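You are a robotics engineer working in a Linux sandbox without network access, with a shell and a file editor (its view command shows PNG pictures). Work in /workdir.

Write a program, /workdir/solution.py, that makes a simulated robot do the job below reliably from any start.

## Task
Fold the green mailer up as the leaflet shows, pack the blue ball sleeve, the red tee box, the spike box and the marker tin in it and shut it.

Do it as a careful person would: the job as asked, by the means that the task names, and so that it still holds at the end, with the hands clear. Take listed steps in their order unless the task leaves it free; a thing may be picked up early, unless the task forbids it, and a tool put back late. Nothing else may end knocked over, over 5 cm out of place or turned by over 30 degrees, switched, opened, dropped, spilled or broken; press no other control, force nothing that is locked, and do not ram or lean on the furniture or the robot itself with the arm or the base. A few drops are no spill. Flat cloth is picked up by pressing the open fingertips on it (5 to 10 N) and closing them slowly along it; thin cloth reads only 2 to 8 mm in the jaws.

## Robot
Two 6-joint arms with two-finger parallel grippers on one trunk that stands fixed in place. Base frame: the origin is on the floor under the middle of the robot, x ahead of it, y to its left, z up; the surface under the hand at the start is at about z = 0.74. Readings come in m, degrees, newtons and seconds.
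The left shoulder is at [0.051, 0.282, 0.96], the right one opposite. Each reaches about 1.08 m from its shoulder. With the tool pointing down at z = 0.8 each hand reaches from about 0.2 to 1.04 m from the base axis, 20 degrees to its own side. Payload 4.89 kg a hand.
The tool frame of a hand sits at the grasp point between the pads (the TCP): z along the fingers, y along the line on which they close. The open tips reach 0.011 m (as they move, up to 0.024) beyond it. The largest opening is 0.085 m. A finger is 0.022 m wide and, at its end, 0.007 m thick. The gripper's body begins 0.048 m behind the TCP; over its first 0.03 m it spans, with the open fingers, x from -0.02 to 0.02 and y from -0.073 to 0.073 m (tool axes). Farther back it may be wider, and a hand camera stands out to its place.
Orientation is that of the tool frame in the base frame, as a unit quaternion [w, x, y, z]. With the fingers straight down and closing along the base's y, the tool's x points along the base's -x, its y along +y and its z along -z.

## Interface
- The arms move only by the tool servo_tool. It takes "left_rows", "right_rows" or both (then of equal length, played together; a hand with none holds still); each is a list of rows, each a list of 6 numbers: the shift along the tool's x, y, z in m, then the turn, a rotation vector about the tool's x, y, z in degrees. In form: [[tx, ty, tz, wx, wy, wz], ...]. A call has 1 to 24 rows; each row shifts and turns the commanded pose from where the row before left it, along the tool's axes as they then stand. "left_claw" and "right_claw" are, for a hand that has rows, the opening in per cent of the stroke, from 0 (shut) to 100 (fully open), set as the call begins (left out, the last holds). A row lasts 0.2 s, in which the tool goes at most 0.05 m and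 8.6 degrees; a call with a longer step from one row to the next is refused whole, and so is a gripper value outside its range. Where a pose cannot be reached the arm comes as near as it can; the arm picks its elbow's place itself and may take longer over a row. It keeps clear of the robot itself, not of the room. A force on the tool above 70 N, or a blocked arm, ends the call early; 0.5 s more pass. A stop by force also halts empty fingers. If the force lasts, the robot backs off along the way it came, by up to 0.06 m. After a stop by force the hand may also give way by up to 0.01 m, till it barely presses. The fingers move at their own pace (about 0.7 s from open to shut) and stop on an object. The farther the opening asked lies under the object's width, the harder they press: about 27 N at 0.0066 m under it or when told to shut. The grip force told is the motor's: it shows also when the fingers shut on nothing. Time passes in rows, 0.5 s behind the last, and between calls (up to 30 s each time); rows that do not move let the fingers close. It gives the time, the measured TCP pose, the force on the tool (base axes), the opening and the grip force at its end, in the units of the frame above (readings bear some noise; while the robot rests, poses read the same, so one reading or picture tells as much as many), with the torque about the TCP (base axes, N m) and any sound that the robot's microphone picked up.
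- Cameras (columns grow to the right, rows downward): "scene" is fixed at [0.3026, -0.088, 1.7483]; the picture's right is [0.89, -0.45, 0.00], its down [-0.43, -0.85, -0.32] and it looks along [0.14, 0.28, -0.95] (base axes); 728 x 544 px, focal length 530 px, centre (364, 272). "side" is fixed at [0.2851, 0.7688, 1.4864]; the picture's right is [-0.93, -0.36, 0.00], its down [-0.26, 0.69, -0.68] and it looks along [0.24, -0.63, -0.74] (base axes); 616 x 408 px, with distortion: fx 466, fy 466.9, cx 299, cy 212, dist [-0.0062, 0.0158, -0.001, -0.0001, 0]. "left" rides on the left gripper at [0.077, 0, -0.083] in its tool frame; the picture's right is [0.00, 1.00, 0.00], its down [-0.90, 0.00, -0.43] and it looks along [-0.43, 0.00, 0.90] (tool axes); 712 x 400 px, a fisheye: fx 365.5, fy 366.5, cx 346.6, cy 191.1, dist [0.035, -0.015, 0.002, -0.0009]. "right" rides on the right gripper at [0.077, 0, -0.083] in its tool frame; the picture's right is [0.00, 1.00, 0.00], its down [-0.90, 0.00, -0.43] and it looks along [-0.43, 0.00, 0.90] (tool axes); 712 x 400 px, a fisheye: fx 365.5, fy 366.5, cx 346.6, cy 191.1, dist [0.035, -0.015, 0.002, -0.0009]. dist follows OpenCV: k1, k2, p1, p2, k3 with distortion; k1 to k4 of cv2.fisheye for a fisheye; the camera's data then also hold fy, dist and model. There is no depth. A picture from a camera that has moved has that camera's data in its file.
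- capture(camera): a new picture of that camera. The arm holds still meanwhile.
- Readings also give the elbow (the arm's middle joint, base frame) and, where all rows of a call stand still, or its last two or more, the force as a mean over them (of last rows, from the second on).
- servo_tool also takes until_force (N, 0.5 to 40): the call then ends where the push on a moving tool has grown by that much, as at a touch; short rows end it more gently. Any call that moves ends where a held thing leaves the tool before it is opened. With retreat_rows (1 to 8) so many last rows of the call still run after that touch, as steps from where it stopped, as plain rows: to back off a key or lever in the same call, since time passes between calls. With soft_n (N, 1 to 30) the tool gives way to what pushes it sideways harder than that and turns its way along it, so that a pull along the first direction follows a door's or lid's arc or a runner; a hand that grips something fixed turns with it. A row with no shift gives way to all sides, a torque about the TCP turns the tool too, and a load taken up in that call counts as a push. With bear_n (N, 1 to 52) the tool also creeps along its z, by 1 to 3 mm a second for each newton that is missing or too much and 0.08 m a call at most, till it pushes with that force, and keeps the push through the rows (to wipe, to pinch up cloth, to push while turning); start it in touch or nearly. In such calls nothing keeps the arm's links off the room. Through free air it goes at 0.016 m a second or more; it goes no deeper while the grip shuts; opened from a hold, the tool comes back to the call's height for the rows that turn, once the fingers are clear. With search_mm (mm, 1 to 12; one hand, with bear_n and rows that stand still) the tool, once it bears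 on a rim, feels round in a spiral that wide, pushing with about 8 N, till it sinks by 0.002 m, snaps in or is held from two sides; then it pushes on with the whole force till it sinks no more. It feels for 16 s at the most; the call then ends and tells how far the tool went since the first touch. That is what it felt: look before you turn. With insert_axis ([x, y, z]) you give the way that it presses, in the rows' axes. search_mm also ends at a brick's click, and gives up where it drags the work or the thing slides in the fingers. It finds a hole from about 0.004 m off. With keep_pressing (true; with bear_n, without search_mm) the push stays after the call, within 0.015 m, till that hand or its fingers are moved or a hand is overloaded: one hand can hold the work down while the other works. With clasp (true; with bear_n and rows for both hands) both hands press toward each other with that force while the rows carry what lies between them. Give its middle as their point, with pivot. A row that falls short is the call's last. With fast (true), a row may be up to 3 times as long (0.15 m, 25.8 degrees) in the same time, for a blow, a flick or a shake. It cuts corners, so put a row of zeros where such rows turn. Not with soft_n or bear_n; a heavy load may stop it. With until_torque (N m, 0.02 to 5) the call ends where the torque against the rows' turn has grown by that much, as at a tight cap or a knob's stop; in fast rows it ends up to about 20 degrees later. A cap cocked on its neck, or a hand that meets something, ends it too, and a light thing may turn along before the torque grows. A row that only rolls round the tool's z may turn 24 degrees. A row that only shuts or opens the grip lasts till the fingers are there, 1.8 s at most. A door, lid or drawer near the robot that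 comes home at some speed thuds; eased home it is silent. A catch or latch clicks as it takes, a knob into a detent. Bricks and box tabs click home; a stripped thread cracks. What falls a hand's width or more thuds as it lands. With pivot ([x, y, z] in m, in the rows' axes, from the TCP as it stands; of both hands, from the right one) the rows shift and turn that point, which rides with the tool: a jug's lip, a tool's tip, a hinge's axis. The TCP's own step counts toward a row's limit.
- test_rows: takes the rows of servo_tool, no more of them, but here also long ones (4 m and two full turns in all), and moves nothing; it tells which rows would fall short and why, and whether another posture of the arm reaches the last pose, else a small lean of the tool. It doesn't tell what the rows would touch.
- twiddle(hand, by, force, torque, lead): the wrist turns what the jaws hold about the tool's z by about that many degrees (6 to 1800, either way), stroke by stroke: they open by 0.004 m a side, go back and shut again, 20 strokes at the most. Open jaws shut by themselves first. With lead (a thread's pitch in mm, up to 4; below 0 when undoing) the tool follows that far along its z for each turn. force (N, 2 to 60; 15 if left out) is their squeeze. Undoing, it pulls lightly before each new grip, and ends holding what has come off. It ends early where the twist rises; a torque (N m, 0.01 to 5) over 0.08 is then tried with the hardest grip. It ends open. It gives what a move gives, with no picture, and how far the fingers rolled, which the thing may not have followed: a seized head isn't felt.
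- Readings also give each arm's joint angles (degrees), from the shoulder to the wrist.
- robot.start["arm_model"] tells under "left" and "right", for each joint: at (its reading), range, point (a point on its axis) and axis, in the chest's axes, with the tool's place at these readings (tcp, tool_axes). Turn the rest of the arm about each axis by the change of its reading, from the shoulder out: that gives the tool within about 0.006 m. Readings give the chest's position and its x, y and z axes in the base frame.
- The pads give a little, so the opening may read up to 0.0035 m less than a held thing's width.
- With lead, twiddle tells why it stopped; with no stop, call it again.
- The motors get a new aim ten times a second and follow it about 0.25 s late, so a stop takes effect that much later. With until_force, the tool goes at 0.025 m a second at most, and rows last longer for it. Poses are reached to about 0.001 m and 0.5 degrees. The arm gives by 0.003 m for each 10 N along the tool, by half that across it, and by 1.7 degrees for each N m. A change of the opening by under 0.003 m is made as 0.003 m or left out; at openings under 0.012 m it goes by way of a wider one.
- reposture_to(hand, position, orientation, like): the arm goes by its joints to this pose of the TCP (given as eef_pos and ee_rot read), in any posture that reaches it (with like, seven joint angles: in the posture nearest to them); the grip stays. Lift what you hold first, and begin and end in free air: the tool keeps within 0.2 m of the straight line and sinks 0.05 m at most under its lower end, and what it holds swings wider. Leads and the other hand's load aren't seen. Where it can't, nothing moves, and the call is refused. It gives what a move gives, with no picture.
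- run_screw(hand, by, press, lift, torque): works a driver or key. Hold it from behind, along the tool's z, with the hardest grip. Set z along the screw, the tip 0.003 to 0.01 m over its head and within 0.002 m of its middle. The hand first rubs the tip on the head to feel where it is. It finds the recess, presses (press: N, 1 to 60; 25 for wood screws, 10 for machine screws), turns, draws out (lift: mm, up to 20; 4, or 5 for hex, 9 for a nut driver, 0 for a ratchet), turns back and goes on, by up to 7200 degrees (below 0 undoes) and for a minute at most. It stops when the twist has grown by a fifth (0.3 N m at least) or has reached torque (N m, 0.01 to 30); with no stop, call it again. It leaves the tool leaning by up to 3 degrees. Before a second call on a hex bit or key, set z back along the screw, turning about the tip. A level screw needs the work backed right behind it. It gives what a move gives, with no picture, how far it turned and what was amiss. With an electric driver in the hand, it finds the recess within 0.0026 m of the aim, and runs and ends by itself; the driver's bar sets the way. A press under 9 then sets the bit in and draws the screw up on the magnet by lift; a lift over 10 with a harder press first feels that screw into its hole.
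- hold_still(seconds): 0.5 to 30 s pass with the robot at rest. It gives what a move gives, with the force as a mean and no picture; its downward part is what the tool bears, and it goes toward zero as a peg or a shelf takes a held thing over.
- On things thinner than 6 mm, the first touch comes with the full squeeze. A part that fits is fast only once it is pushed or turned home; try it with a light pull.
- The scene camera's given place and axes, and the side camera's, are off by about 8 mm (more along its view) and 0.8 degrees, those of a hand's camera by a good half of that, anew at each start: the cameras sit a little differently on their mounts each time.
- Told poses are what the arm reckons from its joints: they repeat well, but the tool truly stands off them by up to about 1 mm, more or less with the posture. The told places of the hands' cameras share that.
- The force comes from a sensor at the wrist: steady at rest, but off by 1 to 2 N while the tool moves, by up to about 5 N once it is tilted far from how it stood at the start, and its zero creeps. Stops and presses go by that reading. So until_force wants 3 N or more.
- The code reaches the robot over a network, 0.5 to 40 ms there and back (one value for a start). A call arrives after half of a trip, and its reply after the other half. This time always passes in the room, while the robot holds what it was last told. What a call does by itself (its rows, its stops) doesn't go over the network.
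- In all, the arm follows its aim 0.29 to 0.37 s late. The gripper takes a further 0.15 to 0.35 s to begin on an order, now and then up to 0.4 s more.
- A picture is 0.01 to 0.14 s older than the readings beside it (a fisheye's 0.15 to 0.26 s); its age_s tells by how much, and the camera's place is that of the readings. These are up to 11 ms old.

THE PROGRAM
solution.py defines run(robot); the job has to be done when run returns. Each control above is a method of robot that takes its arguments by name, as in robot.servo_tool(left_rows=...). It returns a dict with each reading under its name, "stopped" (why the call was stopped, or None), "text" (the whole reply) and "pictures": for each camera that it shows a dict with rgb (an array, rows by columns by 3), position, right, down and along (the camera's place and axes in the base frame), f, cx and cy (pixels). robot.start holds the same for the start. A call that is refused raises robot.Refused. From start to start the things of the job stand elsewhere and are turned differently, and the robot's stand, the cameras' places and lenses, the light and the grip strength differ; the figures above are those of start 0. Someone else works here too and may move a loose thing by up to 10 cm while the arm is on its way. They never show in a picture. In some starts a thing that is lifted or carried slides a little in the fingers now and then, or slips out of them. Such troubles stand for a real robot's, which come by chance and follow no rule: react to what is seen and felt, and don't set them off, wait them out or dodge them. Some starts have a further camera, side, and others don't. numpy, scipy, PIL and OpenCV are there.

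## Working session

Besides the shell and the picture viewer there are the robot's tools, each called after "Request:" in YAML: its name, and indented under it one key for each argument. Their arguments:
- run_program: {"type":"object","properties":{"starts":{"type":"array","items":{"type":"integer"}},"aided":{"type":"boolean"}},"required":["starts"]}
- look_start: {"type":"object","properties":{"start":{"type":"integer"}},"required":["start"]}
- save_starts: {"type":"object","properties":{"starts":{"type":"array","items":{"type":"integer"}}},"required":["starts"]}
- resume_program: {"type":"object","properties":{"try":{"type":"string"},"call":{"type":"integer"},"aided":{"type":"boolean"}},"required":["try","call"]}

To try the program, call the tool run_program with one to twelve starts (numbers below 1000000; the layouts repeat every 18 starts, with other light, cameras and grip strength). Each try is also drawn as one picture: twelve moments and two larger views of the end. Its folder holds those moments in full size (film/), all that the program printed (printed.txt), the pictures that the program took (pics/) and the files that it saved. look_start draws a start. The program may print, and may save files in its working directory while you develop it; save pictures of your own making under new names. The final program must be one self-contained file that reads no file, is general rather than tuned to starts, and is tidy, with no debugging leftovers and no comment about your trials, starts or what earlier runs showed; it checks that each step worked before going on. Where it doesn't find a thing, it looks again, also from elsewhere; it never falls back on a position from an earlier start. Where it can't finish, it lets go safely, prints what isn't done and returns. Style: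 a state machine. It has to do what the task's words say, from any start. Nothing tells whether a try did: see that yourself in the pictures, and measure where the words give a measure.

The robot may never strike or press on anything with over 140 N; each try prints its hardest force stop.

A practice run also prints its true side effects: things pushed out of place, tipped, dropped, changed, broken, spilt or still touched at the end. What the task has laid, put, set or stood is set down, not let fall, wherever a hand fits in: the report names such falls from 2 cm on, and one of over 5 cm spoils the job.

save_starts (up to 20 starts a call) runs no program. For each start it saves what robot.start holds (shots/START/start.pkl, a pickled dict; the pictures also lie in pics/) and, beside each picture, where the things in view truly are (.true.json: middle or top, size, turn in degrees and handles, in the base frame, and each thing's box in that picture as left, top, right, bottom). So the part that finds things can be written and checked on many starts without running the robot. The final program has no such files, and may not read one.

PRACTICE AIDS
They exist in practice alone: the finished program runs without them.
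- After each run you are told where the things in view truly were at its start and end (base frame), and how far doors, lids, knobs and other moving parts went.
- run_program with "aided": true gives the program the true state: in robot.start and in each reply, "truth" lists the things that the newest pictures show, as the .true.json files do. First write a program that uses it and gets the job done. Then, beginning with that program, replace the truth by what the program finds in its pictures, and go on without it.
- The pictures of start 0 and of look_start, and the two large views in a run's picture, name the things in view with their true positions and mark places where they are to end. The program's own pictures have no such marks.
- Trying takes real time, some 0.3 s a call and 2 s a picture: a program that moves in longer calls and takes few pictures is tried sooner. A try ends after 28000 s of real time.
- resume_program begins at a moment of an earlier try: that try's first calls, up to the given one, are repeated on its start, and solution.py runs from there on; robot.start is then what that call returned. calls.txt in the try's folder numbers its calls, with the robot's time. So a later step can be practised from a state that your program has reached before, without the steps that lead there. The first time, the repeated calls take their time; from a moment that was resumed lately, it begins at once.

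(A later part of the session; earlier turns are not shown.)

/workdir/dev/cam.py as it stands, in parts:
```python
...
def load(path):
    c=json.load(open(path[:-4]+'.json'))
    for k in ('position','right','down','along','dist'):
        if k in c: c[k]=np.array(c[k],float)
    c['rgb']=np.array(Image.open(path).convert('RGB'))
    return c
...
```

```bash
cd /workdir; ls; ls runs; cat dev/mk.sh; cat dev/lib.py; cat dev/prim.py; cat dev/e3.py
```

```text
__pycache__
dev
pics
runs
shots
solution.py
start0
v
002_start4
003_start4
004_start4
005_start4
006_start4
007_start4
008_start4
009_start4
010_start4
#!/bin/bash
cat /workdir/dev/lib.py "$@" > /workdir/solution.py; python3 -m py_compile /workdir/solution.py
echo 'print("\n"*0,end="")' >/dev/null
import numpy as np, time, json, pickle, os
from scipy.spatial.transform import Rotation as Rot
np.set_printoptions(precision=1,suppress=True,linewidth=200)
def quat_R(q): return Rot.from_quat([q[1],q[2],q[3],q[0]]).as_matrix()
def rot(ax,d):
    ax=np.array(ax,float); return Rot.from_rotvec(ax/np.linalg.norm(ax)*d,degrees=True).as_matrix()
def Rz(d): return rot([0,0,1],d)
def Ry(d): return rot([0,1,0],d)
def Rx(d): return rot([1,0,0],d)
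def T(R=np.eye(3),p=(0,0,0)):
    M=np.eye(4); M[:3,:3]=R; M[:3,3]=p; return M
def inv(M): return T(M[:3,:3].T,-M[:3,:3].T@M[:3,3])
def lerp(A,B,s):
    w=Rot.from_matrix(A[:3,:3].T@B[:3,:3]).as_rotvec()
    return T(A[:3,:3]@Rot.from_rotvec(w*s).as_matrix(),A[:3,3]*(1-s)+B[:3,3]*s)
def dist(A,B):
    return np.linalg.norm(A[:3,3]-B[:3,3]), np.degrees(Rot.from_matrix(A[:3,:3].T@B[:3,:3]).magnitude())
def reach(w):  # mm beyond the TCP at opening w mm
    return 24-(56.9-np.sqrt(57.15**2-(w/2-5.4)**2))
def ori(cam,lean=0,toward=0):
    """fingers down, camera side (tool x) at azimuth cam; wrist leaned by `lean` toward azimuth `toward` (mailer frame)"""
    R=Rz(cam)@np.diag([1.,-1,-1])
    a=np.radians(toward)
    return rot([-np.sin(a),np.cos(a),0],lean)@R
def tip(p,R,at=(0,0),w=0):
    """TCP pose (mm, mailer frame) that puts tip point `at` (tool x,y) at p"""
    return T(R,np.array(p,float)-R@np.array([at[0],at[1],reach(w)]))
def low(R,w=0):
    """height of tip centre over lowest tip corner"""
    return abs(R[2,0])*11+abs(R[2,1])*(w/2+7)
SH={'back wall':'B','front wall':'F','lid':'lid','tuck flap':'tuck','left lid wing':'wL','right lid wing':'wR','left back ear':'eBL','right back ear':'eBR','left front ear':'eFL','right front ear':'eFR','left outer wall':'oL','right outer wall':'oR','left wall top':'tL','right wall top':'tR','left inner wall':'iL','right inner wall':'iR'}
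HANDS=('left','right')
class Bot:
    def __init__(s,robot):
        s.robot=robot; s.r=robot.start; s.truth={}; s.note(s.r)
        s.cmd={h:s.meas(h) for h in HANDS}
        s.M=np.eye(4); s.n=0; s.watch=[]
        s.sync()
    def note(s,r):
        s.now={t['name']:t for t in r.get('truth',[])}
        s.truth.update(s.now)
    def sync(s):
        t=s.truth.get('green mailer')
        if t: s.M=T(Rz(t['yaw']),[t['centre'][0]*1000,t['centre'][1]*1000,740])
    def meas(s,h): return T(quat_R(s.r[h+'_ee_rot']),np.array(s.r[h+'_eef_pos'])*1000)
    def cur(s,h): return inv(s.M)@s.cmd[h]
    def act(s,h): return inv(s.M)@s.meas(h)
    def tipnow(s,h,at=(0,0)):
        return (s.act(h)@np.array([at[0],at[1],reach(s.r[h+'_gripper_width']*1000),1]))[:3]
    def force(s,h): return s.M[:3,:3].T@np.array(s.r[h+'_contact_force'])
    def angles(s):
        o=[]
        for n,k in SH.items():
            t=s.now.get('green mailer '+n)
            if t and abs(t['now'])>=1.5: o.append('%s=%.0f'%(k,t['now']))
            if not t and k in s.watch: o.append(k+'?')
        t=s.now.get('green mailer')
        if t:
            p=(inv(s.M)@np.append(np.array(t['centre'])*1000,1))[:3]
            o.append('| %.0f %.0f %.0f y%.0f t%s'%(*p,t['yaw']-np.degrees(np.arctan2(s.M[1,0],s.M[0,0])),t.get('tilt')))
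        return ' '.join(o)
    def log(s,tag,hs=HANDS):
        x=[l for l in s.r['text'].split('\n') if not l.startswith(('t:','left_','right_','chest','left joints','right joints'))]
        print('#%d'%s.n,tag,'t%.0f'%s.r['t'],*['%s %s F%s w%.0f'%(h[0].upper(),s.tipnow(h),s.force(h),s.r[h+'_gripper_width']*1000) for h in hs],s.angles(),*[l[:160] for l in x],flush=True)
    def move(s,left=None,right=None,lw=None,rw=None,step=40,turn=8,tag='',hold=0,**kw):
        P={h:([p] if isinstance(p,np.ndarray) else list(p)) for h,p in (('left',left),('right',right)) if p is not None}
        for h,w in (('left',lw),('right',rw)):
            if w is not None and h not in P: P[h]=[s.cur(h)]
        n=max(len(p) for p in P.values())
        for h in P: P[h]=[s.cmd[h]]+[s.M@p for p in P[h]]+[s.M@P[h][-1]]*(n-len(P[h]))
        Q={h:[] for h in P}
        for i in range(n):
            k=int(max([1]+[np.ceil(max(d/step,a/turn)-1e-6) for d,a in (dist(P[h][i],P[h][i+1]) for h in P)]))
            for h in P: Q[h]+=[lerp(P[h][i],P[h][i+1],(j+1)/k) for j in range(k)]
        for h in P: Q[h]+=[Q[h][-1]]*hold
        N=len(next(iter(Q.values())))
        for i in range(0,N,24):
            a={}
            for h in Q:
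                rows=[];A=s.cmd[h]
                for B in Q[h][i:i+24]:
                    D=inv(A)@B; A=B
                    rows.append([float(x) for x in list(D[:3,3]/1000)+list(Rot.from_matrix(D[:3,:3]).as_rotvec(degrees=True))])
                a[h+'_rows']=rows; s.cmd[h]=A
                w=lw if h=='left' else rw
                if w is not None and i==0: a[h+'_claw']=float(np.clip(w/85*100,0,100))
            s.r=s.robot.servo_tool(**a,**kw); s.n+=1; s.note(s.r)
            if s.r['stopped']:
                for h in Q: s.cmd[h]=s.meas(h)
                break
        if tag is not None: s.log(tag,list(P))
        return s.r['stopped']
    def wait(s,t,tag='wait'):
        s.r=s.robot.hold_still(seconds=t); s.n+=1; s.note(s.r); s.log(tag,[])
    def cap(s,*cams):
        for c in cams:
            r=s.robot.capture(camera=c); s.n+=1; s.note(r); print('#%d'%s.n,'cap',c,s.angles(),flush=True)
        return r['pictures'][c]
    def shift(s,h,d):
        A=s.cur(h); A[:3,3]+=d; return A
    def drift(s):
        for h in HANDS: print('  drift',h,(s.meas(h)-s.cmd[h])[:3,3],'%.2f'%dist(s.meas(h),s.cmd[h])[1],np.array(s.r[h+'_joint angles']))
def d2(a): a=np.radians(a); return np.array([np.cos(a),np.sin(a)])
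def chain_pt(lens,angs,s=None):
    """point on the outer face of a chain (out, up) at length s from the first hinge; also its direction"""
    p=np.array([0,1.5]);a=0
    if s is None: s=sum(lens)
    for i,(L,t) in enumerate(zip(lens,angs)):
        a+=t
        if s<=L or i==len(lens)-1: return p+d2(a)*s+1.5*d2(a-90),a
        p=p+d2(a)*L; s-=L
def plane_pose(hinge,az,q,lean,cam_out):
    """leading bottom edge of the shut tip at q=(out,up) in the fold plane; az = outward azimuth; lean>0 outward"""
    R=ori(az if cam_out else az+180,lean,az)
    o=d2(az)
    p=[hinge[0]+o[0]*q[0],hinge[1]+o[1]*q[0],q[1]]
    return tip(p,R,at=(-11 if cam_out else 11,0))
def press(b,h,p,R,w,depth=7,other=None):
    b.move(**{h:tip([p[0],p[1],p[2]+low(R,w)+4],R,w=w)},tag=None)
    b.move(**{h:tip([p[0],p[1],p[2]+low(R,w)-depth],R,w=w)},step=3,hold=2,tag='press')
def catch(b,h,hinge,az,L,cam_out,over=1.5):
    P=lambda q:plane_pose(hinge,az,q,0,cam_out)
    b.move(**{h:[P([L+6,30]),P([L+6,4])]},tag=None)
    b.move(**{h:P([L+6,-1.0])},step=2,hold=2,tag='table')
    b.move(**{h:[P([L+5,0.3]),P([L-over,0.3])]},step=2,hold=2,tag='edge')
def nick(b,h,hinge,az,L,cam_out,upto=62,over=2.5,more=1.5,lean=-5):
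    """lift a single flat flap by its edge till its crease takes a set"""
    P=lambda q,l=lean:plane_pose(hinge,az,np.array(q,float),l,cam_out)
    b.move(**{h:[P([L+6,30]),P([L+6,4])]},tag=None)
    b.move(**{h:P([L+6,-1.0])},step=2,hold=1,tag=None)
    b.move(**{h:[P([L+3,-0.2]),P([L-over,-0.2])]},step=2,hold=1,tag='edge')
    path=[]
    for a in np.linspace(0,upto,13)[1:]:
        r=L-over-more*a/upto
        path.append(P(np.array([0,1.5])+r*d2(a)+1.2*d2(a-90)))
    b.move(**{h:path},hold=0,tag='nick')
    q=np.array([0,1.5])+(L+8)*d2(upto-4)
    b.move(**{h:[P(q),P([L+10,q[1]])]},tag='free')
def lift_edge(b,h,hinge,az,L,cam_out,upto,lean0,lean1,over=2.5,more=1.5,tag='lift',first=False,free=True):
    P=lambda q,l:plane_pose(hinge,az,np.array(q,float),l,cam_out)
    if first: b.move(**{h:P([L+7,40],lean0)},tag=None)
    b.move(**{h:[P([L+7,4],lean0)]},tag=None)
    path=[P([L+6,1.5],lean0),P([L+5,-0.6],lean0),P([L+3,-0.6],lean0),P([L+1,-0.6],lean0),P([L-1,-0.6],lean0),P([L-over,-0.6],lean0),P([L-over,-0.6],lean0)]
    b.move(**{h:path},step=3,hold=0,tag='edge')
    path=[]
    for a in np.linspace(0,upto,int(upto/4)+1)[1:]:
        r=L-over-more*a/upto
        path.append(P(np.array([0,1.5])+r*d2(a)+2.1*d2(a-90),lean0+(lean1-lean0)*a/upto))
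    b.move(**{h:path},hold=0,tag=tag)
    if free:
        q=np.array([0,1.5])+(L+8)*d2(upto-4)
        b.move(**{h:[P(q,lean1),P([L+8,q[1]],lean1)]},tag='free')
def run(robot):
    b=Bot(robot)
    RR=ori(0,30,0)
    H=(-20,56.5);lens=(66.5,110,59)
    b.move(left=plane_pose(H,90,[235.5+6,80],0,False),right=tip([-10,160,90],ori(-45,35,-45)),lw=0,rw=0,tag='go')
    R2=ori(135,35,-45)
    R2=ori(-45,35,-45)
    press(b,'right',[-10,160,3],R2,0,12)
    lift_edge(b,'left',(-20,233),90,60,False,24,-20,-20,first=True)
    lift_edge(b,'left',(-20,233),90,60,False,56,-10,-10)
    RR=ori(0,10,0)
    b.move(right=[b.shift('right',[0,0,60]),tip([195,0,90],RR,w=80)],rw=80,tag='go')
    press(b,'right',[195,0,3],RR,80,9)
    def P(angs,s,lean):
        q,a=chain_pt(lens,angs,s); return plane_pose(H,90,q,lean,False)
    def E(angs,drop):
        q,a=chain_pt(lens,angs); return plane_pose(H,90,q+[0,-drop],0,False)
    b.move(left=[plane_pose(H,90,[240,6],0,False),E((0,0,22),17),E((0,0,26),18)],step=5,hold=1,tag='a')
    b.move(left=[E((3,3,28),18),E((8,7,30),18),E((14,11,32),18)],step=10,hold=1,tag='b')
    b.move(left=[E((20,15,33),20),E((28,20,34),22)],step=10,hold=1,tag='c')
    b.cap('side')
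    b.move(left=[P((40,28,34),212,0),P((55,30,33),208,0),P((70,30,33),200,10),P((85,30,30),190,20)],step=15,hold=1,tag='d')
    b.move(left=[P((95,25,0),160,25),P((105,15,0),110,30),P((115,0,0),60,30)],step=15,hold=1,tag='e')
    b.cap('side')
    b.move(left=[P((125,0,0),56,25),P((135,0,0),56,20)],step=5,hold=2,tag='f')
    b.cap('side')
    b.move(left=[P((120,0,0),56,30),P((100,0,0),56,45),P((80,0,0),60,55)],step=15,hold=2,tag='g')
    b.move(left=b.shift('left',[0,40,40]),tag='h')
    b.cap('side','scene')
    b.drift()
```

View /workdir/start0/pics/000_scene.png

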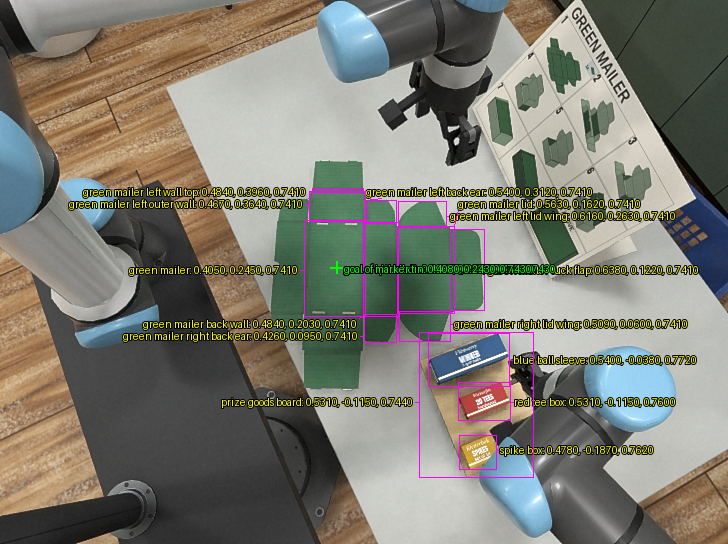

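```bash
cd /workdir; python3 -c "
import json
d=json.load(open('shots/4/pics/000_scene.true.json'))
for t in (d if isinstance(d,list) else d.get('things',d)): print(t)
"; ls v; cat runs/010_start4/printed.txt; cat dev/mont.py dev/film.py dev/cam.py
```

```text
{'name': 'green mailer', 'centre': [0.429, 0.252, 0.741], 'size': [0.201, 0.113, 0.003], 'yaw': -90.0, 'tilt': 0, 'foot_top_z': [0.74, 0.743], 'box': [237, 300, 342, 408]}
{'name': 'blue ball sleeve', 'centre': [0.549, -0.045, 0.772], 'size': [0.135, 0.046, 0.046], 'yaw': -19.0, 'tilt': 0, 'foot_top_z': [0.749, 0.795], 'box': [376, 178, 413, 259]}
{'name': 'green mailer inside', 'top': [0.433, 0.252, 0.743], 'size': [0.157, 0.086], 'yaw': -90.0}
{'name': 'red tee box', 'centre': [0.524, -0.119, 0.76], 'size': [0.082, 0.04, 0.022], 'yaw': -19.0, 'tilt': 0, 'foot_top_z': [0.749, 0.771], 'box': [421, 190, 451, 238]}
{'name': 'spike box', 'centre': [0.457, -0.178, 0.762], 'size': [0.056, 0.04, 0.026], 'yaw': -19.0, 'tilt': 0, 'foot_top_z': [0.749, 0.775], 'box': [467, 214, 496, 249]}
{'name': 'marker tin', 'centre': [0.543, -0.207, 0.759], 'size': [0.048, 0.048, 0.02], 'yaw': -19.0, 'tilt': 0, 'foot_top_z': [0.749, 0.769], 'box': [459, 170, 487, 198]}
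{'name': 'prize goods board', 'centre': [0.524, -0.119, 0.744], 'size': [0.16, 0.22, 0.009], 'yaw': -19.0, 'tilt': 0, 'foot_top_z': [0.74, 0.749], 'box': [370, 166, 501, 267]}
{'name': 'green mailer back wall', 'centre': [0.519, 0.252, 0.741], 'moves': 'turns', 'axis': [0.0, -1.0, 0.0], 'pivot': [0.486, 0.252, 0.741], 'now': -0.0, 'shut_open': [90.0, 0.0], 'box': [250, 269, 312, 321]}
{'name': 'green mailer right back ear', 'centre': [0.518, 0.13, 0.741], 'handles': [[0.514, 0.11, 0.741]], 'moves': 'turns', 'axis': [-1.0, 0.0, 0.0], 'pivot': [0.52, 0.155, 0.741], 'now': 0.0, 'shut_open': [90.0, 0.0], 'box': [297, 264, 336, 299]}
{'name': 'green mailer lid', 'centre': [0.608, 0.253, 0.741], 'moves': 'turns', 'axis': [0.0, -1.0, 0.0], 'pivot': [0.553, 0.253, 0.741], 'now': -0.0, 'shut_open': [90.0, 0.0], 'box': [247, 219, 292, 292]}
{'name': 'green mailer right lid wing', 'centre': [0.608, 0.138, 0.741], 'handles': [[0.619, 0.113, 0.741]], 'moves': 'turns', 'axis': [-1.0, 0.0, 0.0], 'pivot': [0.606, 0.163, 0.741], 'now': 0.0, 'shut_open': [90.0, 0.0], 'box': [268, 218, 309, 269]}
{'name': 'green mailer right outer wall', 'centre': [0.43, 0.118, 0.741], 'moves': 'turns', 'axis': [-1.0, 0.0, 0.0], 'pivot': [0.429, 0.151, 0.741], 'now': -0.0, 'shut_open': [90.0, 0.0], 'box': [314, 283, 376, 355]}
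{'name': 'green mailer right wall top', 'centre': [0.43, 0.081, 0.741], 'moves': 'turns', 'axis': [-1.0, 0.0, 0.0], 'pivot': [0.43, 0.084, 0.741], 'now': 0.0, 'shut_open': [90.0, 0.0], 'box': [348, 283, 377, 337]}
{'name': 'green mailer left back ear', 'centre': [0.517, 0.375, 0.741], 'handles': [[0.513, 0.394, 0.741]], 'moves': 'turns', 'axis': [1.0, 0.0, 0.0], 'pivot': [0.519, 0.35, 0.741], 'now': 0.0, 'shut_open': [90.0, 0.0]}
{'name': 'green mailer tuck flap', 'centre': [0.692, 0.253, 0.741], 'handles': [[0.714, 0.253, 0.741]], 'moves': 'turns', 'axis': [0.0, -1.0, 0.0], 'pivot': [0.662, 0.253, 0.741], 'now': -0.0, 'shut_open': [90.0, 0.0], 'box': [224, 196, 264, 229]}
{'name': 'green mailer right inner wall', 'centre': [0.43, 0.044, 0.741], 'handles': [[0.43, 0.019, 0.741]], 'moves': 'turns', 'axis': [-1.0, 0.0, 0.0], 'pivot': [0.43, 0.077, 0.741], 'now': 0.0, 'shut_open': [90.0, 0.0], 'box': [351, 268, 408, 335]}
a.png
blank.png
leaf.png
rect.png
scenes0.png
scenes1.png
scenes2.png
top.png
#1 go t3 L [-20.  308.7  79.4] F[0.6 0.1 0.5] w0 R [ -9.7 159.7  89.9] F[ 0.9  1.2 -1.8] w0 | 0 0 1 y-0 t0
#3 press t6 R [ -9.6 160.4   9.1] F[ 4.1 -1.3 18.2] w0 | 0 0 2 y-0 t0
#6 edge t11 L [-20.  304.5   4. ] F[ 0.  11.1 -0.1] w0 | 0 0 2 y-0 t0
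#7 lift t13 L [-20.6 299.1  27.3] F[-0.4 11.2  1. ] w0 tuck=23 | 0 -1 2 y-0 t0
#8 free t14 L [-19.9 311.1  27.6] F[ 1.2 -1.3 -0.2] w0 tuck=5 | 0 -1 2 y-0 t0
#10 edge t18 L [-19.6 304.6   1.8] F[ 2.6 10.   1.8] w0 tuck=5 | 0 -1 2 y-0 t0
#11 lift t21 L [-19.5 278.   48.2] F[2.1 4.2 0.5] w0 tuck=57 | 0 -1 2 y-0 t0
#12 free t22 L [-19.5 311.   55.9] F[ 0.5 -1.3 -0.5] w0 tuck=25 | 0 -1 2 y-0 t0
#13 go t25 R [194.7   0.4  90.5] F[-0.4  0.5 -0.3] w80 tuck=25 | 0 -1 2 y-0 t0
#15 press t29 R [194.7   1.    4.5] F[-0.6 -1.4 18.5] w82 tuck=25 | 0 -1 2 y-0 t0
#16 a t32 L [-20.  298.4   6.4] F[0.2 1.3 0.2] w0 tuck=26 | 0 -1 2 y-0 t0
#17 b t35 L [-19.4 265.6  93.5] F[ 0.7  1.  -0.1] w0 lid=11 tuck=35 | 0 -1 2 y-0 t0
#18 c t38 L [-19.7 209.9 148.9] F[-0.2  2.6  0.4] w0 lid=15 tuck=46 | 0 -1 2 y1 t0
#19 cap side lid=15 tuck=46 | 0 -1 2 y1 t0
#20 d t42 L [-19.9  15.6 171.7] F[-0.1  1.   2.2] w0 B=51 lid=65 tuck=36 | 0 -2 2 y1 t0
#21 e t45 L [-20.   43.8  56.1] F[-0.4  0.  24.3] w0 B=15 lid=140 tuck=26 wL=-7 wR=-7 | 0 -2 1 y1 t0
#22 cap side B=15 lid=140 tuck=26 wL=-7 wR=-7 | 0 -2 1 y1 t0
#23 f t47 L [-19.8  27.7  44.9] F[-1.  -6.5 27.6] w0 B=33 lid=145 tuck=26 wL=-22 wR=-22 | 0 -2 1 y1 t0
#24 cap side B=33 lid=145 tuck=26 wL=-22 wR=-22 | 0 -2 1 y1 t0
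#25 g t49 L [-20.   75.   50.4] F[-1.7  1.   4.7] w0 B=8 lid=136 tuck=26 wL=-10 | 0 -2 1 y1 t0
#26 h t50 L [-20.2 114.3  90. ] F[-0.3  0.2  3.4] w0 B=12 lid=87 tuck=26 wL=-8 wR=-8 | 0 -2 2 y1 t0
#27 cap side B=12 lid=87 tuck=26 wL=-8 wR=-8 | 0 -2 2 y1 t0
#28 cap scene B=12 lid=87 tuck=26 wL=-8 wR=-8 | 0 -2 2 y1 t0
  drift left [-0.5  0.1 -1.3] 0.24 [ 1.2 45.8  0.  73.5 64.4 89.2  0.8]
  drift right [0.8 0.4 7.6] 0.18 [ 35.8  34.2   0.  112.5 152.5  81.7 -53.7]
import sys,glob,numpy as np,cv2
from PIL import Image
# usage: mont.py run [first] [last] [cols]
run=sorted(glob.glob('/workdir/runs/*'))[-1] if sys.argv[1]=='-' else glob.glob('/workdir/runs/%03d_*'%int(sys.argv[1]))[0]
fs=[f for f in sorted(glob.glob(run+'/pics/*.png'),key=lambda f:int(f.split('/')[-1].split('_')[0])) if not f.split('/')[-1].startswith('000')]
a=int(sys.argv[2]) if len(sys.argv)>2 else 0; b=int(sys.argv[3]) if len(sys.argv)>3 else 999
cols=int(sys.argv[4]) if len(sys.argv)>4 else 3
fs=fs[a:b]; W,H=(600,338) if cols>2 else (712,400)
ims=[]
for f in fs:
    im=Image.open(f).convert('RGB')
    im=np.array(im.resize((W,H),Image.LANCZOS)); cv2.putText(im,f.split('/')[-1][:-4],(3,16),0,0.55,(255,0,0),2); ims.append(im)
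while len(ims)%cols: ims.append(np.zeros_like(ims[0]))
Image.fromarray(np.vstack([np.hstack(ims[i:i+cols]) for i in range(0,len(ims),cols)])).save('/workdir/v/a.png'); print(run,len(fs))
import sys,glob,numpy as np,cv2
from PIL import Image
run=sorted(glob.glob('/workdir/runs/*'))[-1] if sys.argv[1]=='-' else glob.glob('/workdir/runs/%03d_*'%int(sys.argv[1]))[0]
fs=sorted(glob.glob(run+'/film/*.png'))
box=tuple(map(int,sys.argv[2].split(','))) if len(sys.argv)>2 else None
ims=[]
for f in fs:
    im=Image.open(f).convert('RGB')
    if box: im=im.crop(box)
    im=np.array(im.resize((400,int(400*im.size[1]/im.size[0])),Image.LANCZOS)); cv2.putText(im,f.split('/')[-1][:-4],(3,16),0,0.55,(255,0,0),2); ims.append(im)
Image.fromarray(np.vstack([np.hstack(ims[i:i+4]) for i in range(0,len(ims),4)])).save('/workdir/v/a.png')
import numpy as np, json, cv2
from PIL import Image
def load(path):
    c=json.load(open(path[:-4]+'.json'))
    for k in ('position','right','down','along','dist'):
        if k in c: c[k]=np.array(c[k],float)
    c['rgb']=np.array(Image.open(path).convert('RGB'))
    return c
def project(c,P):
    P=np.asarray(P,float)
    Q=(P-c['position'])@np.array([c['right'],c['down'],c['along']]).T
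    x,y,z=Q[...,0],Q[...,1],Q[...,2]
    m=c.get('model')
    if m=='fisheye':
        r=np.hypot(x,y)+1e-12; th=np.arctan2(r,z); k=c['dist']; t2=th*th
        d=th*(1+t2*(k[0]+t2*(k[1]+t2*(k[2]+t2*k[3]))))
        a,b=x/r*d,y/r*d
    else:
        a,b=x/z,y/z
        if m=='radial':
            k1,k2,p1,p2,k3=c['dist']; r2=a*a+b*b; g=1+r2*(k1+r2*(k2+r2*k3))
            a,b=a*g+2*p1*a*b+p2*(r2+2*a*a), b*g+p1*(r2+2*b*b)+2*p2*a*b
    return np.stack([c['cx']+c['f']*a,c['cy']+c.get('fy',c['f'])*b],-1)
```

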